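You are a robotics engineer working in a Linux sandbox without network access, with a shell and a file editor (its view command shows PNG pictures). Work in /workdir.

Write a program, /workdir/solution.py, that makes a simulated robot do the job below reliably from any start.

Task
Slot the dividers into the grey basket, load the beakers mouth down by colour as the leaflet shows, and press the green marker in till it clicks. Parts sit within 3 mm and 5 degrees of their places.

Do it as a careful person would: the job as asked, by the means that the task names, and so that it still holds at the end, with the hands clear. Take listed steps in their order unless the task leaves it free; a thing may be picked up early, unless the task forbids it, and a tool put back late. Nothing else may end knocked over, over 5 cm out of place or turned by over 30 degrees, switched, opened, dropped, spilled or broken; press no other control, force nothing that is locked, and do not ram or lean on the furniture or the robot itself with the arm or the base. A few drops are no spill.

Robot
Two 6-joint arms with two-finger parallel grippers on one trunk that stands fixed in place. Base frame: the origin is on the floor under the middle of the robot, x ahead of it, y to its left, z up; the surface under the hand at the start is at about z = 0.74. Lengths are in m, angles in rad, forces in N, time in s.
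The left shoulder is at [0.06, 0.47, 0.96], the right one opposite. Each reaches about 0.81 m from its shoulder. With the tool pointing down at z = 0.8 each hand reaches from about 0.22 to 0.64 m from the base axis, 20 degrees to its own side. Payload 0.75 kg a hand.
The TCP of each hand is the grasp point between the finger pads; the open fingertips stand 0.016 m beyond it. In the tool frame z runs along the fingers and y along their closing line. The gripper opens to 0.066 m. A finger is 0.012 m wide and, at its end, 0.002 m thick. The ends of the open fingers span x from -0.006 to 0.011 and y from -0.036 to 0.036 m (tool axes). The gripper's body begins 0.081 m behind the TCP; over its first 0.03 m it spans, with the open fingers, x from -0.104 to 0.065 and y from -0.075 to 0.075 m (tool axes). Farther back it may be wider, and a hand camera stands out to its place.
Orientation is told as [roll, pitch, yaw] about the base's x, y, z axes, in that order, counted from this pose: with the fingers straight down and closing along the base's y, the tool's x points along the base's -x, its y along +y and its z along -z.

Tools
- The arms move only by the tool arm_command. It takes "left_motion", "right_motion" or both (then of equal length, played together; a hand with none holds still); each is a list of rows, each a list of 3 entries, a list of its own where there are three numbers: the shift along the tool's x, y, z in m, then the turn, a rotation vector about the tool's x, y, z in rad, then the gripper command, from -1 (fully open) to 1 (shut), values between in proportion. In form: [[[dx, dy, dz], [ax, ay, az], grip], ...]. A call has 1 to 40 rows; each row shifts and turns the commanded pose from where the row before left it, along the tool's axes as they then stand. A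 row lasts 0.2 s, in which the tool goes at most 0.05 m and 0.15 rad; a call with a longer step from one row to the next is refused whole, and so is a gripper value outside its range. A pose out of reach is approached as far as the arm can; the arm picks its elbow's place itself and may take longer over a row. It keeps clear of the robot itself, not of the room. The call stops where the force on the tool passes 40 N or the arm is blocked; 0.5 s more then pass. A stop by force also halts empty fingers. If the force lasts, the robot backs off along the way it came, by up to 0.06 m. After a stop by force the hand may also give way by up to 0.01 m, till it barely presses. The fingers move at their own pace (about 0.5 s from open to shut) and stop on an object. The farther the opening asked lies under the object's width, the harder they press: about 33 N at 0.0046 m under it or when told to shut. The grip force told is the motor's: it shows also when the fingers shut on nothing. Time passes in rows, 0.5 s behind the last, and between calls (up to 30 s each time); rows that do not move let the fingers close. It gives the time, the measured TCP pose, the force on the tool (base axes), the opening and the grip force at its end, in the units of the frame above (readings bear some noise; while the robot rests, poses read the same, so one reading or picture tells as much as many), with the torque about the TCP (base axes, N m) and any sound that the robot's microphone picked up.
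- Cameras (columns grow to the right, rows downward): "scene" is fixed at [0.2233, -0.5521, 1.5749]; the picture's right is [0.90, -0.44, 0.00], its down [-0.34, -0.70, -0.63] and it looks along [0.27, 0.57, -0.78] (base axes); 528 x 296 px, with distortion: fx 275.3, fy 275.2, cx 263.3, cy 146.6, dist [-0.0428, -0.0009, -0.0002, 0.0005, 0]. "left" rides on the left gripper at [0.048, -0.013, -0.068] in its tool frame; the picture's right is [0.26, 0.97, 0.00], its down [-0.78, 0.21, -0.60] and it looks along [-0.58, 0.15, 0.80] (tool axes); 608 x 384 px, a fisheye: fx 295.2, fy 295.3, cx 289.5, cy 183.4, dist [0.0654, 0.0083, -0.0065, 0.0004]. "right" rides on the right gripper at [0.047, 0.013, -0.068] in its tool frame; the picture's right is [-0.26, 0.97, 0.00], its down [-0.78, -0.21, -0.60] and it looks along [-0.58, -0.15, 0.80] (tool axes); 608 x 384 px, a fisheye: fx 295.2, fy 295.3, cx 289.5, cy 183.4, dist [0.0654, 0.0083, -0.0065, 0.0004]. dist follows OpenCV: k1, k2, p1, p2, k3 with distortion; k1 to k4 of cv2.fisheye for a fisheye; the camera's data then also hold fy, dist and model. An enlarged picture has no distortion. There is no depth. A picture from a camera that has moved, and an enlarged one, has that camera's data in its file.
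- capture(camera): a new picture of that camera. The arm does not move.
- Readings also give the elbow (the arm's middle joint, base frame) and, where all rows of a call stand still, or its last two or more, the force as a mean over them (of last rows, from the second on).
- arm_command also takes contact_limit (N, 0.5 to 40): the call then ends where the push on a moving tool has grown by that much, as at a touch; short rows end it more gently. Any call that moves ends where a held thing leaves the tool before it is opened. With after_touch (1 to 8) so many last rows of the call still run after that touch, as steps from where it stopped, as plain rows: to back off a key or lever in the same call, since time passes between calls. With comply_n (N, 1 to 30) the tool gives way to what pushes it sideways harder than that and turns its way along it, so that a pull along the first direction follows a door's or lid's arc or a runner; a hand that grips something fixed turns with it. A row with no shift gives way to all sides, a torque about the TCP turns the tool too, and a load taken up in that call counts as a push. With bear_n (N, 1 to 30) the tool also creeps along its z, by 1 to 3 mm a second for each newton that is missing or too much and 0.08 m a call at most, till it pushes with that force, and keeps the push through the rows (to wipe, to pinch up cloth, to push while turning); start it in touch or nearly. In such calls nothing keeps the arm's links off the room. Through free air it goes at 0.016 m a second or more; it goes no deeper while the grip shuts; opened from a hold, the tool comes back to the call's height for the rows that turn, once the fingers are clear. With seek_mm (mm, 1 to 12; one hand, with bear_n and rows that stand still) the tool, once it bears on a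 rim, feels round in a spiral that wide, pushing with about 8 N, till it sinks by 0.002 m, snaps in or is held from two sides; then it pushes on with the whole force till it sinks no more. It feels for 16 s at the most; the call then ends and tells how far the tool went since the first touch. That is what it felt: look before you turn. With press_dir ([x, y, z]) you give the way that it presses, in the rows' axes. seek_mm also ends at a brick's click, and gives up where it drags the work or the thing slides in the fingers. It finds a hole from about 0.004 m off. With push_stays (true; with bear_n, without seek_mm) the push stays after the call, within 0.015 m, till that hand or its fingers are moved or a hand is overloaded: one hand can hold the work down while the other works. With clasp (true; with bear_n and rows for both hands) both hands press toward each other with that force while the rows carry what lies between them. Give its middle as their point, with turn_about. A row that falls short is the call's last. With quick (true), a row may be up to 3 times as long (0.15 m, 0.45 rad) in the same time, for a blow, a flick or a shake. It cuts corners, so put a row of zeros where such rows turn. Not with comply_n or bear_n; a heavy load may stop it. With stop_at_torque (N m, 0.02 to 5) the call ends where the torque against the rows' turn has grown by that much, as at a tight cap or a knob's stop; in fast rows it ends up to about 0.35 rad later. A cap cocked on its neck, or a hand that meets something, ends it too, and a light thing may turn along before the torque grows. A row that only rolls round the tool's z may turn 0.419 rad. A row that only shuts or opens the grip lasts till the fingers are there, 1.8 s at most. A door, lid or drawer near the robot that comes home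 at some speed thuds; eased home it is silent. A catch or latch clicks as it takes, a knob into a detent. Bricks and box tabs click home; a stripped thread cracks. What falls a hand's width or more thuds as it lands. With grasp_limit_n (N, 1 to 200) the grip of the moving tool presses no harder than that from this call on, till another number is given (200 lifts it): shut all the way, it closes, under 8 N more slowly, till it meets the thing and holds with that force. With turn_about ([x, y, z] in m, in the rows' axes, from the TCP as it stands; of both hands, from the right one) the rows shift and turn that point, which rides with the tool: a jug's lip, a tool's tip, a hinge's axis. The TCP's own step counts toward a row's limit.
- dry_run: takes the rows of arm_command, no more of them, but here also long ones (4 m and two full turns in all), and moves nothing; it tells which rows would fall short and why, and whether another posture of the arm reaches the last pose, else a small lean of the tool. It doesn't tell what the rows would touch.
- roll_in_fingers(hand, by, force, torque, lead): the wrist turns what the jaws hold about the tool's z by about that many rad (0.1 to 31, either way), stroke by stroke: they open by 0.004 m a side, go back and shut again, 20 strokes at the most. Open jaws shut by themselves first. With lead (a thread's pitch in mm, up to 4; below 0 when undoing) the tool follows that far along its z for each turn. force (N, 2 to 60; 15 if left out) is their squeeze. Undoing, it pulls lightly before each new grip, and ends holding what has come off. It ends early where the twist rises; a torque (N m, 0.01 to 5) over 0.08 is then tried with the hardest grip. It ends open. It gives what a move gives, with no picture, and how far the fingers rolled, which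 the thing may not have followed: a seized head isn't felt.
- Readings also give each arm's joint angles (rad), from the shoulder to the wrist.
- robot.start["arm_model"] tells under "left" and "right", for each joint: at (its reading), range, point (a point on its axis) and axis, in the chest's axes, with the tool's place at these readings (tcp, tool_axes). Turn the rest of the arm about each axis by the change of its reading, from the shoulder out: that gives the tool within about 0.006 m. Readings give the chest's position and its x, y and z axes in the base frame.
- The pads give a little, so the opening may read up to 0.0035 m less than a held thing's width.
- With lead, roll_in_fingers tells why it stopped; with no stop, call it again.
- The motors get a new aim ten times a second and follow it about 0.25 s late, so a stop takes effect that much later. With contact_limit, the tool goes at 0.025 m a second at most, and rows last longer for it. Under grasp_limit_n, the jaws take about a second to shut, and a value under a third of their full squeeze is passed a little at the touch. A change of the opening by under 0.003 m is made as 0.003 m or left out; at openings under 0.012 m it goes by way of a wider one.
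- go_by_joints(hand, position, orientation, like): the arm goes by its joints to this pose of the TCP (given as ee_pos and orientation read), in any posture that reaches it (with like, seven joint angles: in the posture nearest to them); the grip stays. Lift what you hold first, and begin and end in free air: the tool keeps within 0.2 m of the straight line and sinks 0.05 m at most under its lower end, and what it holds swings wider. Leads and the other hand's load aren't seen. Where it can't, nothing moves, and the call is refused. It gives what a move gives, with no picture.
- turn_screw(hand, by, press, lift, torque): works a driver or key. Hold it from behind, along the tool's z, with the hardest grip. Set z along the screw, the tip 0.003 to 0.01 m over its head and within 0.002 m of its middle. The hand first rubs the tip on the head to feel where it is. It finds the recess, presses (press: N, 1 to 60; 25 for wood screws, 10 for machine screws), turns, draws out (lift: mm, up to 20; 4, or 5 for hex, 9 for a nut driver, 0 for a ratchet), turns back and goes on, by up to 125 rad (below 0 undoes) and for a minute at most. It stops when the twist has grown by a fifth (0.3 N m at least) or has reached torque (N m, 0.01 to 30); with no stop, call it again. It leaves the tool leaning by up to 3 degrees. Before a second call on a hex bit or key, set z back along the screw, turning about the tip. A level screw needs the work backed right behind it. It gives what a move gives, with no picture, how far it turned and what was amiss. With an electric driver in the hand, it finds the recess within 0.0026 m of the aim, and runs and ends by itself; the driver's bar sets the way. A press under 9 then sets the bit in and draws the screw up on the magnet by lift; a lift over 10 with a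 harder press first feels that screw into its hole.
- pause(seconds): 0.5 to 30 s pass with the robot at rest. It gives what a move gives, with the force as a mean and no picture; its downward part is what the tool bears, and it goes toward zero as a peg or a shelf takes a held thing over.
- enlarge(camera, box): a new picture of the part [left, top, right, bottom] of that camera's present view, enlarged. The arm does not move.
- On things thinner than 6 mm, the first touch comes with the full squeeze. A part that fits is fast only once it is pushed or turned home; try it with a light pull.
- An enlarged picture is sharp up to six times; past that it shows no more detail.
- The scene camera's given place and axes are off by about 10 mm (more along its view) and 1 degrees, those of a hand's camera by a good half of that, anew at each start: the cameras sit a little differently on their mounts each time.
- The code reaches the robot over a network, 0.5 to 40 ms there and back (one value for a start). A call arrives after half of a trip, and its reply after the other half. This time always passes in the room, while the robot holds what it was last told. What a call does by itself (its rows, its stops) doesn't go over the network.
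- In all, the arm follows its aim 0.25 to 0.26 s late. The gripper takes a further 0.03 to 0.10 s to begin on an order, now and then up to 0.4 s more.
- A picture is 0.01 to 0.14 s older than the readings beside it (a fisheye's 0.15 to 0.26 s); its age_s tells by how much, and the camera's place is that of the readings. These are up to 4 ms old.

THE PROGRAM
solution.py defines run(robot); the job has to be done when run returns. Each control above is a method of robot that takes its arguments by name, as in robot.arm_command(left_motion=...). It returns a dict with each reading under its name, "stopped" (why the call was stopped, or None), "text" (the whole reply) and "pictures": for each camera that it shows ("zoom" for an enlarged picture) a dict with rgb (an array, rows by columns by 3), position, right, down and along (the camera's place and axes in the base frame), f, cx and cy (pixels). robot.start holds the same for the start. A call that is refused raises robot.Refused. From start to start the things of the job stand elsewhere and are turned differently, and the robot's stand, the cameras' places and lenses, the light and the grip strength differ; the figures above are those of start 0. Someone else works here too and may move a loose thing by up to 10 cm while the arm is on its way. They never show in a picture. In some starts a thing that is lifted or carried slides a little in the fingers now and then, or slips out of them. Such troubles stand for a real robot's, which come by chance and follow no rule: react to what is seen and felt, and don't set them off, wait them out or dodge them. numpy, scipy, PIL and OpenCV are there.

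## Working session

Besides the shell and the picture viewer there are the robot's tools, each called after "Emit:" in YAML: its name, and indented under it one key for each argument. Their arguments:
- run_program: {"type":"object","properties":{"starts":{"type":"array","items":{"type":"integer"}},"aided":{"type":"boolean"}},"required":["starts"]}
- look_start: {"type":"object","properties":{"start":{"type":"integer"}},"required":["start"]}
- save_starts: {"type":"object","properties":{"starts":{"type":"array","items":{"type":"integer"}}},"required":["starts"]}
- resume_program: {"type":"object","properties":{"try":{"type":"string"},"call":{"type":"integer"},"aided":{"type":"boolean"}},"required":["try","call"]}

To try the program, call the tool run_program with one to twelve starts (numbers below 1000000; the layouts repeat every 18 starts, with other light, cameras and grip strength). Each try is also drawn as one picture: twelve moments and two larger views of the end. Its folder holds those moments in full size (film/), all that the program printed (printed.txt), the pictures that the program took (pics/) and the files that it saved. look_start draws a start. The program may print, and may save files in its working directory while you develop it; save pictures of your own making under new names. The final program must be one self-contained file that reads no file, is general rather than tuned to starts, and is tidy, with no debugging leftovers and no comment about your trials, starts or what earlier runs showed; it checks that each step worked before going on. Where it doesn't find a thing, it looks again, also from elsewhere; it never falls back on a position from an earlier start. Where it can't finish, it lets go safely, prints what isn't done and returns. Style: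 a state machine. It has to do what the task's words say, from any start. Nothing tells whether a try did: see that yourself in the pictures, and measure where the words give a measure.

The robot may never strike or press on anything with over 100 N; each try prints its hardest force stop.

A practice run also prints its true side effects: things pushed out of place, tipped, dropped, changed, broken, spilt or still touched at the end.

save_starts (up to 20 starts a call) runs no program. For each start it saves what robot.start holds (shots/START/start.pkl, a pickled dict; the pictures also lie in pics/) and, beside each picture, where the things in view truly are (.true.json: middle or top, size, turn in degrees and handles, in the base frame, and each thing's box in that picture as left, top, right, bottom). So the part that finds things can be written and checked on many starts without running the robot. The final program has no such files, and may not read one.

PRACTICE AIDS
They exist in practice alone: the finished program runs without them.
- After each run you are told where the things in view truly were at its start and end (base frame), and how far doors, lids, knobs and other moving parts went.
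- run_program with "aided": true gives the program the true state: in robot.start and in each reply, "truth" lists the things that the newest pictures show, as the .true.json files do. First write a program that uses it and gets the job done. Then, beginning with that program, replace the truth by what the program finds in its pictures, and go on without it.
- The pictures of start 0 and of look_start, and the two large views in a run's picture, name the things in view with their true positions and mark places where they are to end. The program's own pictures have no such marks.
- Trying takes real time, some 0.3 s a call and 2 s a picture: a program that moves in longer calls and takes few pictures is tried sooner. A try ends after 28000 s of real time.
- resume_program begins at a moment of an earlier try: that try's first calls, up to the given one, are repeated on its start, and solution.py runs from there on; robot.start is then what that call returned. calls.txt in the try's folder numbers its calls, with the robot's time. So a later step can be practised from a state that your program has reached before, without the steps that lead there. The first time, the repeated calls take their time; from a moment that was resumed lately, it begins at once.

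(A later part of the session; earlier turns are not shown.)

Emit:
run_program:
  starts: [147,165,123,141,127,104,110,113,114,116,120,124]
  aided: true

```text
start 147: the program ran to its end; ended at 1775 s after 1283 calls; force stops 0; side effects: none; picture: runs/027_start147/film.png
truly, at the start (base frame, m): grey beaker basket middle [0.482, 0.007, 0.766], turned 54.0 degrees; long black divider middle [0.454, 0.299, 0.768], turned -72.0 degrees; short white divider middle [0.503, 0.315, 0.768], turned 108.0 degrees; long black divider middle [0.553, 0.331, 0.768], turned -72.0 degrees; short white divider middle [0.602, 0.347, 0.768], turned 108.0 degrees; blue beaker middle [0.394, -0.22, 0.784], turned 100.0 degrees; blue beaker middle [0.499, -0.283, 0.784], turned 103.0 degrees; blue beaker middle [0.566, -0.375, 0.784], turned 103.0 degrees; yellow beaker middle [0.367, -0.303, 0.784], turned 89.0 degrees; yellow beaker middle [0.483, -0.415, 0.784], turned 86.0 degrees; yellow beaker middle [0.605, -0.206, 0.784], turned 94.0 degrees; red beaker middle [0.341, -0.426, 0.784], turned 78.0 degrees; red beaker middle [0.481, -0.205, 0.784], turned 90.0 degrees; red beaker middle [0.593, -0.291, 0.784], turned 95.0 degrees; green marker middle [0.295, 0.247, 0.756], turned -102.0 degrees; marker block middle [0.295, 0.247, 0.747], turned -102.0 degrees
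truly, at the end (base frame, m): grey beaker basket middle [0.483, 0.047, 0.766], turned 67.0 degrees; long black divider middle [0.439, 0.066, 0.768], turned -113.0 degrees; short white divider middle [0.486, 0.087, 0.768], turned 157.0 degrees; long black divider middle [0.504, 0.039, 0.768], turned -113.0 degrees; short white divider middle [0.457, 0.018, 0.768], turned 157.0 degrees; blue beaker middle [0.437, 0.147, 0.79], turned 145.0 degrees; blue beaker middle [0.378, 0.011, 0.79], turned 147.0 degrees; blue beaker middle [0.407, 0.079, 0.79], turned 158.0 degrees; yellow beaker middle [0.501, 0.121, 0.79], turned 89.0 degrees; yellow beaker middle [0.471, 0.052, 0.79], turned 84.0 degrees; yellow beaker middle [0.442, -0.016, 0.79], turned 93.0 degrees; red beaker middle [0.564, 0.095, 0.79], turned 157.0 degrees; red beaker middle [0.508, -0.045, 0.79], turned 77.0 degrees; red beaker middle [0.537, 0.025, 0.79], turned 152.0 degrees; green marker middle [0.584, 0.004, 0.795], turned -12.0 degrees; black filter handle middle [0.35, 0.65, 0.765], turned -90.0 degrees

start 165: the program ran to its end; ended at 1750 s after 1258 calls; force stops 0; side effects: none; picture: runs/027_start165/film.png
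truly, at the start (base frame, m): grey beaker basket middle [0.482, 0.007, 0.766], turned 54.0 degrees; long black divider middle [0.454, 0.299, 0.768], turned -72.0 degrees; short white divider middle [0.503, 0.315, 0.768], turned 108.0 degrees; long black divider middle [0.553, 0.331, 0.768], turned -72.0 degrees; short white divider middle [0.602, 0.347, 0.768], turned 108.0 degrees; blue beaker middle [0.394, -0.22, 0.784], turned 100.0 degrees; blue beaker middle [0.499, -0.283, 0.784], turned 103.0 degrees; blue beaker middle [0.566, -0.375, 0.784], turned 103.0 degrees; yellow beaker middle [0.367, -0.303, 0.784], turned 89.0 degrees; yellow beaker middle [0.483, -0.415, 0.784], turned 86.0 degrees; yellow beaker middle [0.605, -0.206, 0.784], turned 94.0 degrees; red beaker middle [0.341, -0.426, 0.784], turned 78.0 degrees; red beaker middle [0.481, -0.205, 0.784], turned 90.0 degrees; red beaker middle [0.593, -0.291, 0.784], turned 95.0 degrees; green marker middle [0.295, 0.247, 0.756], turned -102.0 degrees; marker block middle [0.295, 0.247, 0.747], turned -102.0 degrees
truly, at the end (base frame, m): grey beaker basket middle [0.483, 0.05, 0.766], turned 70.0 degrees; long black divider middle [0.504, 0.042, 0.768], turned 70.0 degrees; short white divider middle [0.484, 0.089, 0.768], turned 160.0 degrees; long black divider middle [0.438, 0.067, 0.768], turned -110.0 degrees; short white divider middle [0.458, 0.019, 0.768], turned 160.0 degrees; blue beaker middle [0.378, 0.009, 0.79], turned 124.0 degrees; blue beaker middle [0.43, 0.149, 0.79], turned 161.0 degrees; blue beaker middle [0.404, 0.08, 0.79], turned 149.0 degrees; yellow beaker middle [0.443, -0.016, 0.79], turned 80.0 degrees; yellow beaker middle [0.496, 0.125, 0.79], turned 110.0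 degrees; yellow beaker middle [0.471, 0.056, 0.79], turned 128.0 degrees; red beaker middle [0.562, 0.101, 0.79], turned 149.0 degrees; red beaker middle [0.509, -0.039, 0.79], turned 81.0 degrees; red beaker middle [0.536, 0.03, 0.79], turned 155.0 degrees; green marker middle [0.586, 0.012, 0.795], turned 91.0 degrees; marker block middle [0.295, 0.247, 0.747], turned -102.0 degrees

start 123: the program ran to its end; ended at 1814 s after 1350 calls; force stops 0; side effects: none; picture: runs/027_start123/film.png
truly, at the start (base frame, m): grey beaker basket middle [0.532, 0.062, 0.766], turned 22.0 degrees; long black divider middle [0.521, 0.358, 0.768], turned -89.0 degrees; short white divider middle [0.573, 0.359, 0.768], turned 91.0 degrees; long black divider middle [0.625, 0.359, 0.768], turned -89.0 degrees; short white divider middle [0.677, 0.36, 0.768], turned 91.0 degrees; blue beaker middle [0.407, -0.158, 0.784], turned 61.0 degrees; blue beaker middle [0.501, -0.249, 0.784], turned 93.0 degrees; blue beaker middle [0.653, -0.324, 0.784], turned 86.0 degrees; yellow beaker middle [0.41, -0.261, 0.784], turned 85.0 degrees; yellow beaker middle [0.549, -0.355, 0.784], turned 83.0 degrees; yellow beaker middle [0.647, -0.173, 0.784], turned 92.0 degrees; red beaker middle [0.449, -0.381, 0.784], turned 65.0 degrees; red beaker middle [0.505, -0.153, 0.784], turned 82.0 degrees; red beaker middle [0.631, -0.247, 0.784], turned 90.0 degrees; green marker middle [0.373, 0.268, 0.756], turned -109.0 degrees; marker block middle [0.373, 0.268, 0.747], turned -109.0 degrees
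truly, at the end (base frame, m): grey beaker basket middle [0.514, 0.07, 0.766], turned 5.0 degrees; long black divider middle [0.509, 0.119, 0.768], turned 5.0 degrees; short white divider middle [0.474, 0.081, 0.768], turned 95.0 degrees; long black divider middle [0.515, 0.048, 0.768], turned 5.0 degrees; short white divider middle [0.549, 0.087, 0.768], turned 95.0 degrees; blue beaker middle [0.506, 0.153, 0.79], turned 100.0 degrees; blue beaker middle [0.579, 0.16, 0.79], turned 155.0 degrees; blue beaker middle [0.43, 0.146, 0.79], turned 148.0 degrees; yellow beaker middle [0.513, 0.083, 0.79], turned 112.0 degrees; yellow beaker middle [0.588, 0.09, 0.79], turned 144.0 degrees; yellow beaker middle [0.437, 0.077, 0.79], turned 97.0 degrees; red beaker middle [0.593, 0.018, 0.79], turned 102.0 degrees; red beaker middle [0.444, 0.006, 0.79], turned 108.0 degrees; red beaker middle [0.519, 0.014, 0.79], turned 118.0 degrees; green marker middle [0.523, -0.039, 0.794], turned -12.0 degrees; marker block middle [0.372, 0.268, 0.747], turned -109.0 degrees

start 141: the program ran to its end; ended at 1597 s after 1155 calls; force stops 0; side effects: none; picture: runs/027_start141/film.png
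truly, at the start (base frame, m): grey beaker basket middle [0.532, 0.062, 0.766], turned 22.0 degrees; long black divider middle [0.521, 0.358, 0.768], turned -89.0 degrees; short white divider middle [0.573, 0.359, 0.768], turned 91.0 degrees; long black divider middle [0.625, 0.359, 0.768], turned -89.0 degrees; short white divider middle [0.677, 0.36, 0.768], turned 91.0 degrees; blue beaker middle [0.407, -0.158, 0.784], turned 61.0 degrees; blue beaker middle [0.501, -0.249, 0.784], turned 93.0 degrees; blue beaker middle [0.653, -0.324, 0.784], turned 86.0 degrees; yellow beaker middle [0.41, -0.261, 0.784], turned 85.0 degrees; yellow beaker middle [0.549, -0.355, 0.784], turned 83.0 degrees; yellow beaker middle [0.647, -0.173, 0.784], turned 92.0 degrees; red beaker middle [0.449, -0.381, 0.784], turned 65.0 degrees; red beaker middle [0.505, -0.153, 0.784], turned 82.0 degrees; red beaker middle [0.631, -0.247, 0.784], turned 90.0 degrees; green marker middle [0.373, 0.268, 0.756], turned -109.0 degrees; marker block middle [0.373, 0.268, 0.747], turned -109.0 degrees
truly, at the end (base frame, m): grey beaker basket middle [0.514, 0.09, 0.766], turned 0.0 degrees; long black divider middle [0.514, 0.138, 0.768], turned 0.0 degrees; short white divider middle [0.476, 0.102, 0.768], turned 90.0 degrees; long black divider middle [0.514, 0.068, 0.768], turned 0.0 degrees; short white divider middle [0.551, 0.102, 0.768], turned 90.0 degrees; blue beaker middle [0.514, 0.173, 0.79], turned 95.0 degrees; blue beaker middle [0.588, 0.175, 0.79], turned 156.0 degrees; blue beaker middle [0.438, 0.171, 0.79], turned 144.0 degrees; yellow beaker middle [0.588, 0.102, 0.79], turned 120.0 degrees; yellow beaker middle [0.514, 0.102, 0.79], turned 140.0 degrees; yellow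 beaker middle [0.44, 0.103, 0.79], turned 103.0 degrees; red beaker middle [0.439, 0.034, 0.79], turned 108.0 degrees; red beaker middle [0.514, 0.032, 0.79], turned 92.0 degrees; red beaker middle [0.589, 0.031, 0.79], turned 105.0 degrees; green marker middle [0.514, -0.02, 0.795], turned -19.0 degrees; marker block middle [0.373, 0.268, 0.747], turned -109.0 degrees

start 127: the program ran to its end; ended at 1518 s after 1134 calls; force stops 0; side effects: none; picture: runs/027_start127/film.png
truly, at the start (base frame, m): grey beaker basket middle [0.478, 0.018, 0.766], turned 82.0 degrees; long black divider middle [0.454, 0.346, 0.768], turned -97.0 degrees; short white divider middle [0.506, 0.34, 0.768], turned 83.0 degrees; long black divider middle [0.558, 0.334, 0.768], turned -97.0 degrees; short white divider middle [0.609, 0.328, 0.768], turned 83.0 degrees; blue beaker middle [0.39, -0.197, 0.784], turned 83.0 degrees; blue beaker middle [0.54, -0.296, 0.784], turned 101.0 degrees; blue beaker middle [0.728, -0.345, 0.784], turned 103.0 degrees; yellow beaker middle [0.421, -0.283, 0.784], turned 116.0 degrees; yellow beaker middle [0.571, -0.39, 0.784], turned 109.0 degrees; yellow beaker middle [0.632, -0.209, 0.784], turned 65.0 degrees; red beaker middle [0.39, -0.381, 0.784], turned 93.0 degrees; red beaker middle [0.536, -0.174, 0.784], turned 68.0 degrees; red beaker middle [0.631, -0.293, 0.784], turned 94.0 degrees; green marker middle [0.352, 0.251, 0.756], turned -51.0 degrees; marker block middle [0.352, 0.251, 0.747], turned -51.0 degrees
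truly, at the end (base frame, m): grey beaker basket middle [0.448, 0.05, 0.766], turned 105.0 degrees; long black divider middle [0.402, 0.037, 0.768], turned -75.0 degrees; short white divider middle [0.427, 0.083, 0.768], turned -165.0 degrees; long black divider middle [0.47, 0.056, 0.768], turned -75.0 degrees; short white divider middle [0.445, 0.011, 0.768], turned -165.0 degrees; blue beaker middle [0.389, -0.044, 0.79], turned 76.0 degrees; blue beaker middle [0.368, 0.029, 0.79], turned 139.0 degrees; blue beaker middle [0.349, 0.101, 0.79], turned 175.0 degrees; yellow beaker middle [0.418, 0.119, 0.79], turned 154.0 degrees; yellow beaker middle [0.456, -0.026, 0.79], turned 147.0 degrees; yellow beaker middle [0.437, 0.047, 0.79], turned 104.0 degrees; red beaker middle [0.486, 0.136, 0.79], turned 98.0 degrees; red beaker middle [0.523, -0.009, 0.79], turned 93.0 degrees; red beaker middle [0.504, 0.063, 0.79], turned 99.0 degrees; green marker middle [0.554, 0.078, 0.795], turned 178.0 degrees; handle block middle [0.4, 0.65, 0.747], turned -90.0 degrees

start 104: the program ran to its end; ended at 1410 s after 1024 calls; force stops 0; side effects: none; picture: runs/027_start104/film.png
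truly, at the start (base frame, m): grey beaker basket middle [0.504, -0.025, 0.766], turned -76.0 degrees; long black divider middle [0.424, 0.298, 0.768], turned -108.0 degrees; short white divider middle [0.474, 0.282, 0.768], turned 72.0 degrees; long black divider middle [0.523, 0.267, 0.768], turned -108.0 degrees; short white divider middle [0.573, 0.251, 0.768], turned 72.0 degrees; blue beaker middle [0.315, -0.222, 0.784], turned 85.0 degrees; blue beaker middle [0.491, -0.332, 0.784], turned 91.0 degrees; blue beaker middle [0.636, -0.464, 0.784], turned 98.0 degrees; yellow beaker middle [0.378, -0.308, 0.784], turned 84.0 degrees; yellow beaker middle [0.493, -0.427, 0.784], turned 57.0 degrees; yellow beaker middle [0.576, -0.263, 0.784], turned 77.0 degrees; red beaker middle [0.361, -0.466, 0.784], turned 120.0 degrees; red beaker middle [0.491, -0.242, 0.784], turned 104.0 degrees; red beaker middle [0.656, -0.298, 0.784], turned 91.0 degrees; green marker middle [0.296, 0.084, 0.756], turned -97.0 degrees; marker block middle [0.296, 0.084, 0.747], turned -97.0 degrees
truly, at the end (base frame, m): grey beaker basket middle [0.492, -0.003, 0.766], turned -94.0 degrees; long black divider middle [0.469, -0.001, 0.768], turned -94.0 degrees; short white divider middle [0.507, 0.033, 0.768], turned 176.0 degrees; long black divider middle [0.54, -0.006, 0.768], turned -94.0 degrees; short white divider middle [0.502, -0.042, 0.768], turned 176.0 degrees; blue beaker middle [0.58, 0.067, 0.79], turned 116.0 degrees; blue beaker middle [0.571, -0.083, 0.79], turned 110.0 degrees; blue beaker middle [0.574, -0.008, 0.79], turned 140.0 degrees; yellow beaker middle [0.5, -0.078, 0.79], turned 101.0 degrees; yellow beaker middle [0.509, 0.071, 0.79], turned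 120.0 degrees; yellow beaker middle [0.504, -0.005, 0.79], turned 106.0 degrees; red beaker middle [0.43, -0.073, 0.79], turned 157.0 degrees; red beaker middle [0.435, 0.001, 0.79], turned 121.0 degrees; red beaker middle [0.439, 0.075, 0.79], turned 142.0 degrees; green marker middle [0.382, 0.005, 0.795], turned -67.0 degrees; black filter handle middle [0.35, 0.6, 0.765], turned -90.0 degrees

start 110: the program ran to its end; ended at 1651 s after 1168 calls; force stops 1, the hardest at 47 N; side effects: none; picture: runs/027_start110/film.png
truly, at the start (base frame, m): grey beaker basket middle [0.463, 0.072, 0.766], turned -12.0 degrees; long black divider middle [0.468, 0.375, 0.768], turned -98.0 degrees; short white divider middle [0.519, 0.368, 0.768], turned 82.0 degrees; long black divider middle [0.571, 0.361, 0.768], turned -98.0 degrees; short white divider middle [0.622, 0.354, 0.768], turned 82.0 degrees; blue beaker middle [0.324, -0.151, 0.784], turned 68.0 degrees; blue beaker middle [0.463, -0.245, 0.784], turned 58.0 degrees; blue beaker middle [0.668, -0.354, 0.784], turned 114.0 degrees; yellow beaker middle [0.343, -0.236, 0.784], turned 84.0 degrees; yellow beaker middle [0.484, -0.375, 0.784], turned 100.0 degrees; yellow beaker middle [0.578, -0.131, 0.784], turned 84.0 degrees; red beaker middle [0.346, -0.371, 0.784], turned 122.0 degrees; red beaker middle [0.444, -0.152, 0.784], turned 89.0 degrees; red beaker middle [0.562, -0.271, 0.784], turned 112.0 degrees; green marker middle [0.365, 0.322, 0.756], turned -79.0 degrees; marker block middle [0.365, 0.322, 0.747], turned -79.0 degrees
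truly, at the end (base frame, m): grey beaker basket middle [0.46, 0.075, 0.766], turned -13.0 degrees; long black divider middle [0.471, 0.121, 0.768], turned -14.0 degrees; short white divider middle [0.426, 0.097, 0.768], turned 77.0 degrees; long black divider middle [0.455, 0.053, 0.768], turned -14.0 degrees; short white divider middle [0.5, 0.078, 0.768], turned 76.0 degrees; blue beaker middle [0.553, 0.138, 0.79], turned 100.0 degrees; blue beaker middle [0.479, 0.154, 0.79], turned 56.0 degrees; blue beaker middle [0.406, 0.172, 0.79], turned 180.0 degrees; yellow beaker middle [0.536, 0.07, 0.79], turned 113.0 degrees; yellow beaker middle [0.39, 0.104, 0.79], turned 122.0 degrees; yellow beaker middle [0.464, 0.087, 0.79], turned 104.0 degrees; red beaker middle [0.374, 0.036, 0.79], turned 143.0 degrees; red beaker middle [0.447, 0.018, 0.79], turned 98.0 degrees; red beaker middle [0.52, 0.002, 0.79], turned 131.0 degrees; green marker middle [0.434, -0.032, 0.795], turned 20.0 degrees; marker block middle [0.365, 0.322, 0.747], turned -79.0 degrees
set: the blue beaker has left the right hand
pick: the right arm was stopped on its way
set: the right arm was stopped on its way

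start 113: the program ran to its end; ended at 1461 s after 1053 calls; force stops 0; side effects: none; picture: runs/027_start113/film.png
truly, at the start (base frame, m): grey beaker basket middle [0.499, 0.048, 0.766], turned -171.0 degrees; long black divider middle [0.494, 0.383, 0.768], turned -112.0 degrees; short white divider middle [0.542, 0.363, 0.768], turned 68.0 degrees; long black divider middle [0.59, 0.344, 0.768], turned -112.0 degrees; short white divider middle [0.638, 0.324, 0.768], turned 68.0 degrees; blue beaker middle [0.366, -0.167, 0.784], turned 83.0 degrees; blue beaker middle [0.471, -0.239, 0.784], turned 87.0 degrees; blue beaker middle [0.583, -0.379, 0.784], turned 70.0 degrees; yellow beaker middle [0.337, -0.253, 0.784], turned 76.0 degrees; yellow beaker middle [0.465, -0.377, 0.784], turned 84.0 degrees; yellow beaker middle [0.571, -0.167, 0.784], turned 90.0 degrees; red beaker middle [0.386, -0.352, 0.784], turned 82.0 degrees; red beaker middle [0.467, -0.156, 0.784], turned 116.0 degrees; red beaker middle [0.683, -0.25, 0.784], turned 105.0 degrees; green marker middle [0.307, 0.18, 0.756], turned -94.0 degrees; marker block middle [0.307, 0.18, 0.747], turned -94.0 degrees
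truly, at the end (base frame, m): grey beaker basket middle [0.48, 0.086, 0.766], turned -172.0 degrees; long black divider middle [0.477, 0.108, 0.768], turned -172.0 degrees; short white divider middle [0.445, 0.067, 0.768], turned -82.0 degrees; long black divider middle [0.487, 0.038, 0.768], turned -172.0 degrees; short white divider middle [0.52, 0.078, 0.768], turned -82.0 degrees; blue beaker middle [0.566, 0.013, 0.79], turned 114.0 degrees; blue beaker middle [0.417, -0.006, 0.79], turned 107.0 degrees; blue beaker middle [0.492, 0.005, 0.79], turned 100.0 degrees; yellow beaker middle [0.557, 0.084, 0.79], turned 129.0 degrees; yellow beaker middle [0.482, 0.074, 0.79], turned 148.0 degrees; yellow beaker middle [0.408, 0.063, 0.79], turned 120.0 degrees; red beaker middle [0.473, 0.141, 0.79], turned 146.0 degrees; red beaker middle [0.546, 0.152, 0.79], turned 169.0 degrees; red beaker middle [0.398, 0.133, 0.79], turned 157.0 degrees; green marker middle [0.465, 0.195, 0.795], turned -98.0 degrees; black filter handle middle [0.35, 0.7, 0.765], turned -90.0 degrees

start 114: the program ran to its end; ended at 1101 s after 777 calls; force stops 0; side effects: none; picture: runs/027_start114/film.png
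truly, at the start (base frame, m): grey beaker basket middle [0.513, 0.161, 0.766], turned -156.0 degrees; long black divider middle [0.417, 0.459, 0.768], turned -83.0 degrees; short white divider middle [0.469, 0.465, 0.768], turned 97.0 degrees; long black divider middle [0.52, 0.472, 0.768], turned -83.0 degrees; short white divider middle [0.572, 0.478, 0.768], turned 97.0 degrees; blue beaker middle [0.308, -0.052, 0.784], turned 74.0 degrees; blue beaker middle [0.5, -0.154, 0.784], turned 83.0 degrees; blue beaker middle [0.563, -0.278, 0.784], turned 107.0 degrees; yellow beaker middle [0.369, -0.16, 0.784], turned 77.0 degrees; yellow beaker middle [0.466, -0.257, 0.784], turned 104.0 degrees; yellow beaker middle [0.563, -0.062, 0.784], turned 67.0 degrees; red beaker middle [0.383, -0.264, 0.784], turned 80.0 degrees; red beaker middle [0.474, -0.048, 0.784], turned 86.0 degrees; red beaker middle [0.605, -0.175, 0.784], turned 102.0 degrees; green marker middle [0.297, 0.299, 0.756], turned -85.0 degrees; marker block middle [0.297, 0.299, 0.747], turned -85.0 degrees
truly, at the end (base frame, m): grey beaker basket middle [0.511, 0.162, 0.766], turned -156.0 degrees; long black divider middle [0.502, 0.182, 0.768], turned 24.0 degrees; short white divider middle [0.482, 0.135, 0.768], turned 114.0 degrees; long black divider middle [0.53, 0.118, 0.768], turned 24.0 degrees; short white divider middle [0.55, 0.166, 0.768], turned 114.0 degrees; blue beaker middle [0.613, 0.117, 0.79], turned 106.0 degrees; blue beaker middle [0.544, 0.086, 0.79], turned 94.0 degrees; blue beaker middle [0.476, 0.056, 0.79], turned 130.0 degrees; yellow beaker middle [0.448, 0.119, 0.79], turned 101.0 degrees; yellow beaker middle [0.517, 0.151, 0.79], turned 161.0 degrees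; yellow beaker middle [0.526, -0.034, 0.766], turned 29.0 degrees; red beaker middle [0.383, -0.264, 0.784], turned 80.0 degrees; red beaker middle [0.474, -0.049, 0.784], turned 86.0 degrees; red beaker middle [0.605, -0.175, 0.784], turned 102.0 degrees; green marker middle [0.297, 0.299, 0.756], turned -85.0 degrees; divider stand middle [0.493, 0.468, 0.75], turned -83.0 degrees
set: the yellow beaker has left the right hand
not done: a yellow beaker is not in its place
not done: a red beaker is not in its place
not done: a red beaker is not in its place
not done: a red beaker is not in its place
not done: a green marker is not in its place

start 116: the program ran to its end; ended at 1253 s after 920 calls; force stops 0; side effects: none; picture: runs/027_start116/film.png
truly, at the start (base frame, m): grey beaker basket middle [0.435, 0.04, 0.766], turned -98.0 degrees; long black divider middle [0.405, 0.312, 0.768], turned -82.0 degrees; short white divider middle [0.456, 0.319, 0.768], turned 98.0 degrees; long black divider middle [0.508, 0.327, 0.768], turned -82.0 degrees; short white divider middle [0.559, 0.334, 0.768], turned 98.0 degrees; blue beaker middle [0.344, -0.203, 0.784], turned 89.0 degrees; blue beaker middle [0.448, -0.285, 0.784], turned 81.0 degrees; blue beaker middle [0.535, -0.391, 0.784], turned 81.0 degrees; yellow beaker middle [0.293, -0.299, 0.784], turned 65.0 degrees; yellow beaker middle [0.413, -0.387, 0.784], turned 100.0 degrees; yellow beaker middle [0.577, -0.153, 0.784], turned 93.0 degrees; red beaker middle [0.327, -0.427, 0.784], turned 112.0 degrees; red beaker middle [0.468, -0.207, 0.784], turned 90.0 degrees; red beaker middle [0.546, -0.264, 0.784], turned 88.0 degrees; green marker middle [0.293, 0.222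, 0.756], turned -70.0 degrees; marker block middle [0.293, 0.222, 0.747], turned -70.0 degrees
truly, at the end (base frame, m): grey beaker basket middle [0.434, 0.039, 0.766], turned -97.0 degrees; long black divider middle [0.412, 0.042, 0.768], turned -97.0 degrees; short white divider middle [0.451, 0.074, 0.768], turned 173.0 degrees; long black divider middle [0.482, 0.033, 0.768], turned -97.0 degrees; short white divider middle [0.442, 0.0, 0.768], turned 173.0 degrees; blue beaker middle [0.526, 0.103, 0.79], turned 138.0 degrees; blue beaker middle [0.507, -0.046, 0.79], turned 108.0 degrees; blue beaker middle [0.517, 0.028, 0.79], turned 107.0 degrees; yellow beaker middle [0.457, 0.112, 0.79], turned 125.0 degrees; yellow beaker middle [0.438, -0.037, 0.79], turned 127.0 degrees; yellow beaker middle [0.447, 0.038, 0.79], turned 108.0 degrees; red beaker middle [0.368, -0.029, 0.79], turned 139.0 degrees; red beaker middle [0.378, 0.048, 0.79], turned 105.0 degrees; red beaker middle [0.388, 0.122, 0.79], turned 126.0 degrees; green marker middle [0.325, 0.054, 0.795], turned -55.0 degrees; steel baffle middle [0.465, 0.581, 0.749], turned -90.0 degrees

start 120: the program ran to its end; ended at 1786 s after 1325 calls; force stops 0; side effects: none; picture: runs/027_start120/film.png
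truly, at the start (base frame, m): grey beaker basket middle [0.409, 0.058, 0.766], turned -90.0 degrees; long black divider middle [0.446, 0.386, 0.768], turned -122.0 degrees; short white divider middle [0.49, 0.358, 0.768], turned 58.0 degrees; long black divider middle [0.534, 0.331, 0.768], turned -122.0 degrees; short white divider middle [0.578, 0.303, 0.768], turned 58.0 degrees; blue beaker middle [0.318, -0.137, 0.784], turned 78.0 degrees; blue beaker middle [0.435, -0.24, 0.784], turned 105.0 degrees; blue beaker middle [0.53, -0.364, 0.784], turned 87.0 degrees; yellow beaker middle [0.283, -0.243, 0.784], turned 91.0 degrees; yellow beaker middle [0.445, -0.336, 0.784], turned 90.0 degrees; yellow beaker middle [0.517, -0.152, 0.784], turned 92.0 degrees; red beaker middle [0.333, -0.354, 0.784], turned 102.0 degrees; red beaker middle [0.433, -0.124, 0.784], turned 82.0 degrees; red beaker middle [0.545, -0.234, 0.784], turned 93.0 degrees; green marker middle [0.331, 0.291, 0.756], turned -104.0 degrees; marker block middle [0.331, 0.291, 0.747], turned -104.0 degrees
truly, at the end (base frame, m): grey beaker basket middle [0.421, 0.071, 0.766], turned -93.0 degrees; long black divider middle [0.469, 0.069, 0.768], turned 87.0 degrees; short white divider middle [0.435, 0.108, 0.768], turned -3.0 degrees; long black divider middle [0.398, 0.072, 0.768], turned 87.0 degrees; short white divider middle [0.432, 0.034, 0.768], turned -3.0 degrees; blue beaker middle [0.504, 0.068, 0.79], turned 75.0 degrees; blue beaker middle [0.5, -0.009, 0.79], turned 115.0 degrees; blue beaker middle [0.507, 0.143, 0.79], turned 152.0 degrees; yellow beaker middle [0.438, 0.144, 0.79], turned 108.0 degrees; yellow beaker middle [0.429, -0.004, 0.79], turned 109.0 degrees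; yellow beaker middle [0.434, 0.072, 0.79], turned 93.0 degrees; red beaker middle [0.368, 0.149, 0.79], turned 45.0 degrees; red beaker middle [0.359, 0.0, 0.79], turned 79.0 degrees; red beaker middle [0.363, 0.075, 0.79], turned 124.0 degrees; green marker middle [0.311, 0.076, 0.795], turned -97.0 degrees; marker block middle [0.332, 0.291, 0.747], turned -104.0 degrees
set: the red beaker has left the left hand

start 124: the program ran to its end; ended at 1446 s after 1059 calls; force stops 0; side effects: none; picture: runs/027_start124/film.png
truly, at the start (base frame, m): grey beaker basket middle [0.467, 0.033, 0.766], turned -88.0 degrees; long black divider middle [0.45, 0.316, 0.768], turned -83.0 degrees; short white divider middle [0.502, 0.322, 0.768], turned 97.0 degrees; long black divider middle [0.554, 0.329, 0.768], turned -83.0 degrees; short white divider middle [0.605, 0.335, 0.768], turned 97.0 degrees; blue beaker middle [0.287, -0.149, 0.784], turned 112.0 degrees; blue beaker middle [0.414, -0.287, 0.784], turned 96.0 degrees; blue beaker middle [0.627, -0.371, 0.784], turned 81.0 degrees; yellow beaker middle [0.33, -0.282, 0.784], turned 76.0 degrees; yellow beaker middle [0.5, -0.421, 0.784], turned 113.0 degrees; yellow beaker middle [0.527, -0.148, 0.784], turned 79.0 degrees; red beaker middle [0.325, -0.388, 0.784], turned 122.0 degrees; red beaker middle [0.399, -0.19, 0.784], turned 86.0 degrees; red beaker middle [0.501, -0.266, 0.784], turned 91.0 degrees; green marker middle [0.336, 0.219, 0.756], turned -116.0 degrees; marker block middle [0.336, 0.219, 0.747], turned -116.0 degrees
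truly, at the end (base frame, m): grey beaker basket middle [0.457, 0.045, 0.766], turned -89.0 degrees; long black divider middle [0.435, 0.044, 0.768], turned -89.0 degrees; short white divider middle [0.469, 0.083, 0.768], turned -179.0 degrees; long black divider middle [0.505, 0.046, 0.768], turned -89.0 degrees; short white divider middle [0.471, 0.008, 0.768], turned -179.0 degrees; blue beaker middle [0.54, 0.046, 0.79], turned 112.0 degrees; blue beaker middle [0.537, 0.122, 0.79], turned 163.0 degrees; blue beaker middle [0.541, -0.03, 0.79], turned 116.0 degrees; yellow beaker middle [0.469, 0.12, 0.79], turned 121.0 degrees; yellow beaker middle [0.472, -0.03, 0.79], turned 148.0 degrees; yellow beaker middle [0.47, 0.045, 0.79], turned 102.0 degrees; red beaker middle [0.401, -0.03, 0.79], turned 156.0 degrees; red beaker middle [0.399, 0.117, 0.79], turned 107.0 degrees; red beaker middle [0.401, 0.043, 0.79], turned 125.0 degrees; green marker middle [0.347, 0.043, 0.795], turned -104.0 degrees; steel baffle middle [0.465, 0.581, 0.749], turned -90.0 degrees
```

```bash
cd /workdir; python3 dev/sum.py 027 | cut -c1-200; tail -32 runs/027_start114/say.txt | cut -c1-170
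```

```text
027_start104  SC@141 BL0 KL20=0.0 KL3x2=0.0 WL17=0.0 WL3x2=0.0 ^bR0 (568 gone blue) bR26=0.8 bR14=2.2! bR14=1.0 bL32=0.5 ^yR9=0.3! yL0=0.2 yR17=1.0 yR3=1.4 rR9=0.9 rR0=0.8 rR23=0.7 IN@1210 ML0=0.0 IN@

027_start110  SC@142 KL3=0.0 KL0=0.0 WL6=0.0 WL-3=0.0 ~bR0 <484 blue beaker has left right hand> SC@495 ~bR65 <537 right arm was stopped on its way> ~bR-65 (567 gone yellow) <605 right arm was stopped

027_start113  SC@130 BL0 KL11=0.0 KL0=0.0 WL11=0.0 WL0=0.0 bL34=1.3 bR20=1.1 bR6=1.3 ~yR0 yL17=0.8 ~yR0 yL6=0.3 yR17=2.3! yL0=0.9 ~rR0 rL3=1.2 ~rR0 rL6=0.8 rR32=2.5! rL0=0.9 IN@1316 ML0=0.0 IN@1427 FI

027_start114  SC@142 KL6=0.0 KL-3=0.0 WL3=0.0 WL0=0.0 ^bR26=0.5! bL14=0.6 bL23 (619 gone blue) bL23=0.4 bR26=0.3 ~yR20 <745 yellow beaker has left right hand> SC@759 ~yR0 yL0=0.5 ~yR0 yL0=3.4! yL0=0.9

027_start116  SC@138 KL11=0.0 KL0x3=0.0 WL9=0.0 WL0=0.0 ~bR0 bL9=0.4 bR26=1.5 bR11=1.7 ~yR0 yL0=0.8 yR17=0.8 yR3=1.5 rR0=1.6 rR11=1.4 rR26=2.0 IN@1115 ML0=0.0 IN@1223 FI@1248 1252.8 TRUTH 0.4*3 0.8 0.

027_start120  SC@152 KL0=0.0 KL0=0.0 WL3=0.0 WL0=0.0 bR14=1.4 ^bR0=0.9! bL0=2.6! bL0=1.5 bL23=0.1 ^yR0=1.3! yL0=3.0! yL0=0.1 yR6=0.3 yR17=4.6! yL0=1.2 ~rR0 rL0 <1224 red beaker has left left hand> SC@

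027_start123  SC@128 BL0 KL11=0.0 KL0=0.0 WL9=0.0 WL0=0.0 BL0 ~bR0 bL11=1.0 ~bR0 bL11=0.4 ^bR14=2.1! bL0=1.2 ~yR0 yL11=1.5 ~yR0 yL14=1.3 yR29=2.8! yL0=1.0 ~rR0 rL17=2.6! rL20=4.0! rL20=1.9 rR26=1.1 rR

027_start124  SC@145 BR0 KL14=0.0 KL0x2=0.0 WL14=0.0 WL0=0.0 ~bR0 bL9=1.1 bR20=1.7 bL23=0.5 ~yR0 yL0=0.6 yR9=1.2 yR20=1.3 rR0=1.3 rR11=2.7! rL0=1.7 rR11=2.3! rL0=0.9 IN@1288 ML0=0.0 IN@1409 FI@1441 14

027_start127  SC@146 KL20=0.0 KL3x2=0.0 WL17=0.0 WL3=0.0 BL0*3 bR3=0.9 bR0=2.6! bR0=1.3 bR26=1.2 yR6=2.1! yL17=0.9 yR6=1.6 yR14=1.8 ~rR0 rL34=2.6! rL0=1.4 rR20=2.5! rR20=1.1 rR32=1.5 IN@1349 ML-23=0.0

027_start141  SC@132 BL0 KL11=0.0 KL0=0.0 WL11=0.0 WL0=0.0 BL0 ~bR0 bL11=1.9 ~bR0 bL11=1.1 BL0 ^bR11=1.8! bL0=1.7 ^yR11=1.3! yL0=1.4 ^yR11=1.3! yL9=1.6 yR26=2.0 rR32=4.3! rL20=2.1 rR20=3.3! rL9=1.3 rR

027_start147  SC@139 BR0 KL14=0.0 KL0=0.0 WL9=0.0 WL0=0.0 BL0 ^bR3=0.5! bL0=1.8 bR3=0.8 bR17=2.8! bL0=0.7 ^yR3=0.4! yL0=0.7 yR3=5.9! yL0=0.7 yR9=0.4 ~rR0 rL11=1.5 rR9=0.2 rR26=2.4! rL6=1.0 IN@1401 ML1

027_start165  SC@129 BR0 KL-14=0.0 KL0=0.0 WL9=0.0 WL0x2=0.0 BR0 ^bR0=0.8! bL0=1.2 bR0=1.7 bR17=1.6 ^yR3=0.3! yL0=0.1 yR3=0.9 yR23=1.3 ~rR0 rL11=0.2 rR9=0.2 rR29=1.6 IN@1306 ML-17=0.0 IN@1482 rL23=0.8

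1042.7 placed yellow beaker [3.41 0.  ] False
1042.7 CHOOSE
1042.7 righting inf direct inf
1042.7 move left yellow beaker from [450.44 117.05 746.  ] to [448.62 119.94 746.  ] final tilt 0.00
1042.7 PICK
1052.9   sight blue beaker 0.38 27 [1.   0.51] [ 5.13  5.72  0.    0.    0.   -0.  ] False
1054.2   sight yellow beaker 0.79 110 [1. 1.] [-0.26  0.32  0.    0.    0.    0.02] True
1055.6   settle 0 [ 0.52  0.05 -1.07]
1057.1   settle 0 [ 0.25  0.45 -0.94]
1058.2   gap 45.699999999999996 [ 0.33  0.23  0.23 -5.77  1.53  1.22]
1059.7 SET
1067.2   basket left 0.85 347 [0.45 0.06 0.14 0.95 1.89 0.84]
1067.2   held left 0.99 102 [ 1.21  0.24 -1.14  2.34 12.96  0.86]
1067.2   sight yellow beaker 0.00 0 [0. 0.] [ 0. -0.  0.  0.  0. -0.] False
1067.2   sight yellow beaker 0.00 0 [0. 0.] [ 0. -0.  0.  0.  0. -0.] False
1067.2   sight yellow beaker 0.00 0 [0. 0.] [ 0. -0.  0.  0.  0. -0.] False
1070.4   settle 0 [-0.84  0.86 -0.94]
1071.4   basket left 0.86 299 [ 0.18 -0.66 -0.04 -2.61  2.3   0.93]
1071.4   held left 0.92 105 [ -1.65   0.13   0.92  -1.59 -22.55   0.9 ]
1074.4   settle 0 [-0.1  -0.42 -0.01]
1082.2   settle 7 [0.05 0.2  0.66]
1082.2   down [ 0.05  0.2   0.66 -1.01  0.86 -2.47]
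1083.1 CHECK
1093.3   basket left 0.81 416 [-0.11  0.39 -0.06 -2.65  2.35  1.52]
1093.3   sight yellow beaker 0.91 140 [1. 1.] [ 0.55 -0.74  0.    0.    0.   -0.01] True
1093.3 placed yellow beaker [0.92 0.  ] True
1093.3 CHOOSE
1093.3 righting inf direct inf
1093.3 FINISH
1100.6 basket away [ 0.87 -1.44] 0.18386599207871812
1100.6 TRUTH 0.5 0.1 0.1 0.8 0.4 0.8 0.4 ? 1.1 0.7 ? ? ? ?
1100.6 wall 797
```

View /workdir/runs/027_start114/film.png

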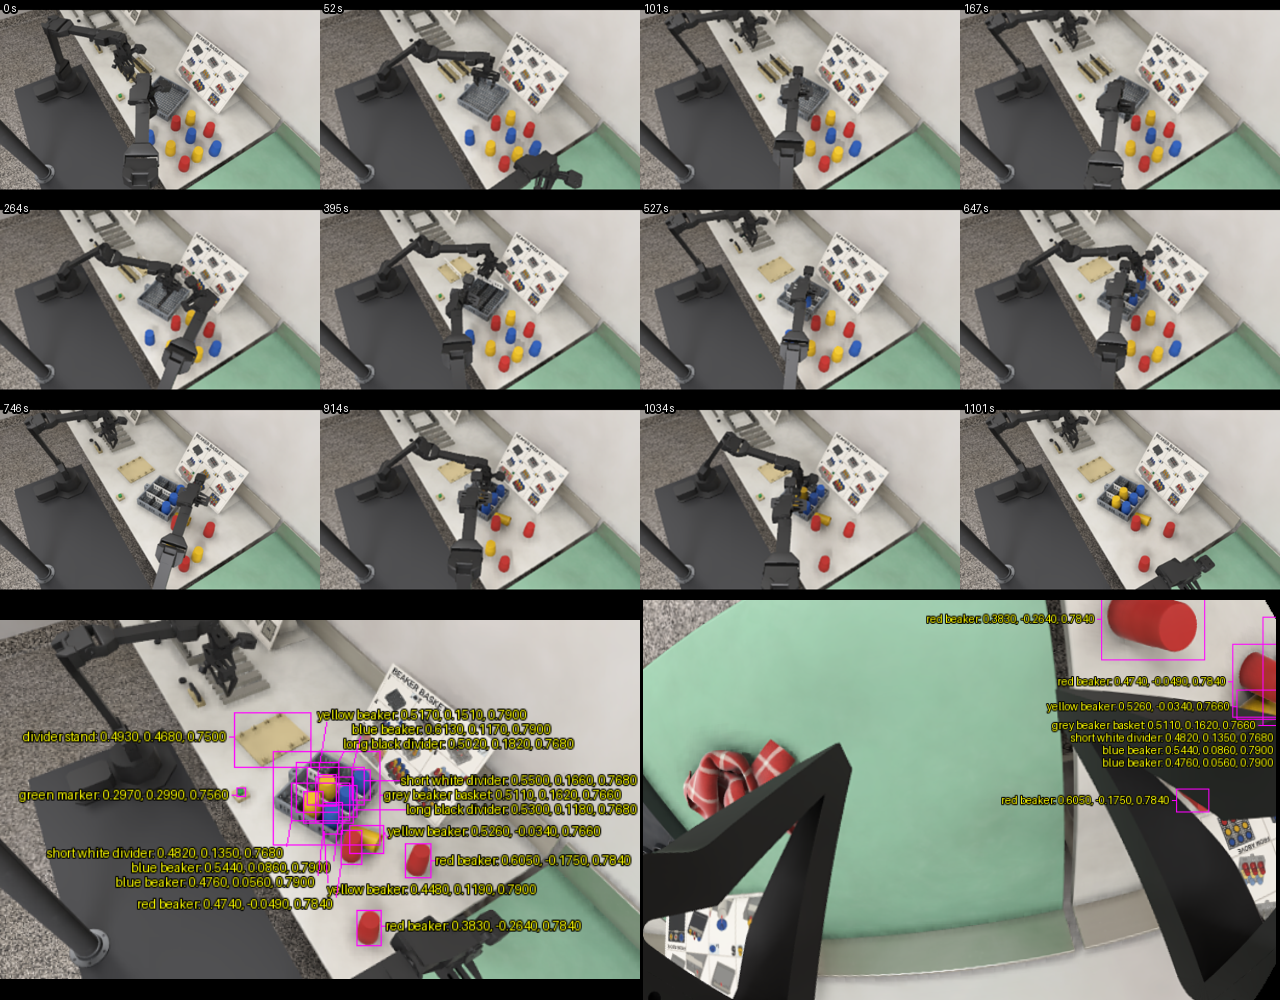

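```bash
cd /workdir; python3 dev/sum.py 027 | grep -E "110|165|120" | fold -w 220; awk '$1>1455' runs/027_start165/say.txt | grep -v settle | cut -c1-150 | head -70
```

```text
027_start110  SC@142 KL3=0.0 KL0=0.0 WL6=0.0 WL-3=0.0 ~bR0 <484 blue beaker has left right hand> SC@495 ~bR65 <537 right arm was stopped on its way> ~bR-65 (567 gone yellow) <605 right arm was stopped on its way> ~bR88 ~
bL57 bL0=1.7 ^bR11=1.4! bL0=0.9 bL26=1.0 ~yR0 (1010 gone yellow) ~yR0 yL14=1.6 yR29=1.3 yR23=0.9 rR20=2.4! rR23=2.7! rR23=2.0 rR14=1.8 rR6=1.1 IN@1495 ML-17=0.0 IN@1627 FI@1646 1651.0 TRUTH 0.8 0.6 1.3 1.0 0.8 1.9 1.6 0.
6 1.3 0.8 0.3 1.5 0.6 1.4/3 1651.0 wall 1048
027_start114  SC@142 KL6=0.0 KL-3=0.0 WL3=0.0 WL0=0.0 ^bR26=0.5! bL14=0.6 bL23 (619 gone blue) bL23=0.4 bR26=0.3 ~yR20 <745 yellow beaker has left right hand> SC@759 ~yR0 yL0=0.5 ~yR0 yL0=3.4! yL0=0.9 FI@1093 1100.6 TRUT
H 0.5 0.1 0.1 0.8 0.4 0.8 0.4 ? 1.1 0.7 ?*4 1100.6 wall 797
027_start120  SC@152 KL0=0.0 KL0=0.0 WL3=0.0 WL0=0.0 bR14=1.4 ^bR0=0.9! bL0=2.6! bL0=1.5 bL23=0.1 ^yR0=1.3! yL0=3.0! yL0=0.1 yR6=0.3 yR17=4.6! yL0=1.2 ~rR0 rL0 <1224 red beaker has left left hand> SC@1232 ~rL23 rL20=1.3 
rR0=1.4 rR14=1.7 IN@1471 bL0=1.0 yL0=1.2 IN@1615 ML0=0.0 IN@1749 FI@1781 1786.3 TRUTH 0.5 1.0 1.1 1.0 1.7 1.3 0.8 1.2 1.7 1.2 0.1 1.5 1.5 0.9/2 1786.3 wall 1129
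027_start147  SC@139 BR0 KL14=0.0 KL0=0.0 WL9=0.0 WL0=0.0 BL0 ^bR3=0.5! bL0=1.8 bR3=0.8 bR17=2.8! bL0=0.7 ^yR3=0.4! yL0=0.7 yR3=5.9! yL0=0.7 yR9=0.4 ~rR0 rL11=1.5 rR9=0.2 rR26=2.4! rL6=1.0 IN@1401 ML14=0.0 IN@1574 rL17=0
.3 IN@1660 rL26=1.5 IN@1744 FI@1770 1774.5 TRUTH 0.3 1.0 0.5 0.8 0.9 0.6 1.8 1.0 0.1 0.7 2.0 1.6 1.5 0.6/2 1774.5 wall 1105
027_start165  SC@129 BR0 KL-14=0.0 KL0=0.0 WL9=0.0 WL0x2=0.0 BR0 ^bR0=0.8! bL0=1.2 bR0=1.7 bR17=1.6 ^yR3=0.3! yL0=0.1 yR3=0.9 yR23=1.3 ~rR0 rL11=0.2 rR9=0.2 rR29=1.6 IN@1306 ML-17=0.0 IN@1482 rL23=0.8 rL17=0.6 IN@1623 rR
14=1.1 IN@1706 FI@1745 1749.9 TRUTH 0.6 0.6 0.8 0.2 1.7 1.9 0.7 2.1 1.6 0.4 2.1 0.8 0.2 0.7/3 1749.9 wall 1087
1465.2   basket left 0.83 167 [-0.03 -0.34 -0.07  0.09 -2.74  2.24]
1482.2   basket left 0.89 165 [ 2.15  2.54 -0.04  1.05 -0.45  5.34]
1482.2 CHOOSE
1482.2 basket away [31.74 24.56] 15.8245941276238
1482.2 INSPECT
1484.8   basket left 0.87 271 [-0.39  0.   -0.16 -0.14 -1.32 -1.3 ]
1484.8   sight blue beaker 0.88 148 [1. 1.] [ 0.37  0.01  0.    0.    0.   -0.  ] True
1484.8   sight yellow beaker 0.99 135 [1. 1.] [-0.01 -0.03  0.    0.    0.    0.  ] True
1484.8   sight yellow beaker 0.90 123 [1. 1.] [-0.6   0.15  0.    0.    0.    0.01] True
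1488.8   basket left 0.78 119 [ 0.05 -0.07 -0.21  0.14 -0.58 -1.31]
1488.8   sight red beaker 0.97 134 [1. 1.] [3.12 1.57 0.   0.   0.   0.  ] True
1492.0   basket left 0.90 231 [ 0.6  -0.04 -0.02  1.19 -0.94  1.35]
1492.0   sight blue beaker 0.95 159 [1. 1.] [-0.51 -0.73  0.    0.    0.    0.01] True
1492.0   sight yellow beaker 0.95 128 [1. 1.] [-0.71 -0.4   0.    0.    0.   -0.01] True
1496.2   basket left 0.93 126 [-0.01  0.04 -0.21  0.2  -0.76 -0.6 ]
1496.2   sight red beaker 0.98 125 [1. 1.] [-1.15 -3.13  0.    0.    0.    0.  ] True
1501.2   basket left 0.89 207 [ 0.15  0.07  0.27  0.52 -0.95  0.19]
1501.2   sight blue beaker 0.89 140 [1. 1.] [-0.24 -0.03  0.    0.    0.    0.01] True
1513.0   basket right 0.93 143 [ 0.21  0.09  0.17 -0.56  0.94  0.74]
1513.0   sight red beaker 0.92 112 [1. 1.] [ 2.62 -2.72  0.    0.    0.    0.  ] True
1513.0 CHOOSE
1513.0 move left red beaker from [539.68  27.96 746.  ] to [536.67  28.54 746.  ] final tilt 0.40
1513.0 PICK
1527.6   sight red beaker 0.90 125 [1. 1.] [ 0.2   0.46  0.    0.    0.   -0.01] True
1535.9   gap 47.1 [ 0.04 -0.86  0.34 -0.59  2.85  0.63]
1537.4 SET
1544.6   basket left 0.96 46 [-0.79  0.57  0.62 -0.12 -0.11  0.07]
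1544.6   held left 1.00 109 [-0.69  0.09  0.72 -0.13 -1.6   0.07]
1548.9   basket left 0.86 37 [ 0.04 -0.14 -0.65  0.04 -0.49 -0.06]
1548.9   held left 0.84 92 [ 0.02  0.03 -0.   -0.37 -2.83 -0.06]
1559.8   down [-0.03  0.64  0.53  5.95  8.72 -3.78]
1560.7 CHECK
1572.1   basket left 0.91 124 [-0.42  0.05 -0.13  0.77 -1.5  -1.75]
1572.1   sight red beaker 0.97 121 [1. 1.] [ 0.53 -0.57  0.    0.    0.   -0.  ] True
1572.1 placed red beaker [0.78 0.  ] True
1572.1 CHOOSE
1572.1 move left red beaker from [566.43  97.35 746.  ] to [563.24  98.39 746.  ] final tilt 0.30
1572.1 PICK
1579.8   sight red beaker 0.87 125 [1. 1.] [-0.82 -0.07  0.    0.    0.   -0.01] True
1585.4   gap 46.5 [-0.87  1.39 -1.62  2.43  6.11  0.64]
1587.0 SET
1594.5   basket left 0.90 40 [-0.27  0.43 -0.03 -0.22 -0.02 -1.89]
1594.5   held left 0.93 100 [ 0.75  0.01  1.39 -4.67 -1.08 -1.88]
1594.5   sight red beaker 0.00 0 [0. 0.] [ 1.21 -0.03  0.    0.    0.   -0.  ] False
1600.5   basket left 0.92 52 [ 0.09 -0.13  0.13  0.09 -0.13 -1.56]
1600.5   held left 0.89 102 [ 0.01 -0.06 -0.15  0.9  -0.42 -1.56]
1611.5   down [ 0.45  0.19  0.43 -4.58  0.37 -2.18]
1612.3 CHECK
1623.5   basket left 0.80 117 [-0.64 -0.04 -0.02  0.26 -0.35 -2.66]
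1623.5   sight red beaker 0.99 132 [1. 1.] [ 0.57 -0.19  0.    0.    0.   -0.  ] True
1623.5 placed red beaker [0.6 0. ] True
1623.5 CHOOSE
1623.5 INSPECT
1626.5   basket left 0.84 264 [-0.11 -0.32  0.29 -1.37 -1.61  0.96]
1626.5   sight blue beaker 0.88 148 [1. 1.] [ 0.44  0.03  0.    0.    0.   -0.  ] True
1626.5   sight yellow beaker 0.99 133 [1. 1.] [ 0.02 -0.02  0.    0.    0.    0.  ] True
1626.5   sight yellow beaker 0.90 123 [1. 1.] [-0.27  0.17  0.    0.    0.    0.  ] True
1630.6   basket left 0.80 119 [-0.33  0.2  -0.1   0.18 -1.02 -0.01]
1630.6   sight red beaker 0.98 132 [1. 1.] [0.01 0.06 0.   0.   0.   0.  ] True
1634.9   basket left 0.92 211 [ 0.38  0.03 -0.05  0.43 -1.13  1.03]
1634.9   sight blue beaker 0.86 145 [1. 1.] [-0.21  0.02  0.    0.    0.    0.01] True
1634.9   sight yellow beaker 0.96 128 [1. 1.] [-0.29 -0.    0.    0.    0.   -0.  ] True
1640.3   basket left 0.90 120 [ 0.1   0.34  0.1  -0.07 -0.91  0.25]
1640.3   sight red beaker 0.98 124 [1. 1.] [ 0.08 -0.02  0.    0.    0.   -0.01] True
1646.2   basket left 0.89 200 [ 0.32 -0.26  0.19  1.14 -0.4   0.83]
1646.2   sight blue beaker 0.91 145 [1. 1.] [-0.12 -0.01  0.    0.    0.    0.01] True
1658.0   basket right 0.91 150 [ 0.52 -0.04  0.21  0.05  0.12  0.73]
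1658.0   sight blue beaker 0.00 0 [0.25 0.17] [ 0. -0.  0.  0.  0. -0.] False
1658.0   sight red beaker 0.93 114 [1. 1.] [ 0.07  0.08  0.    0.    0.   -0.  ] True
1658.0 CHOOSE
```

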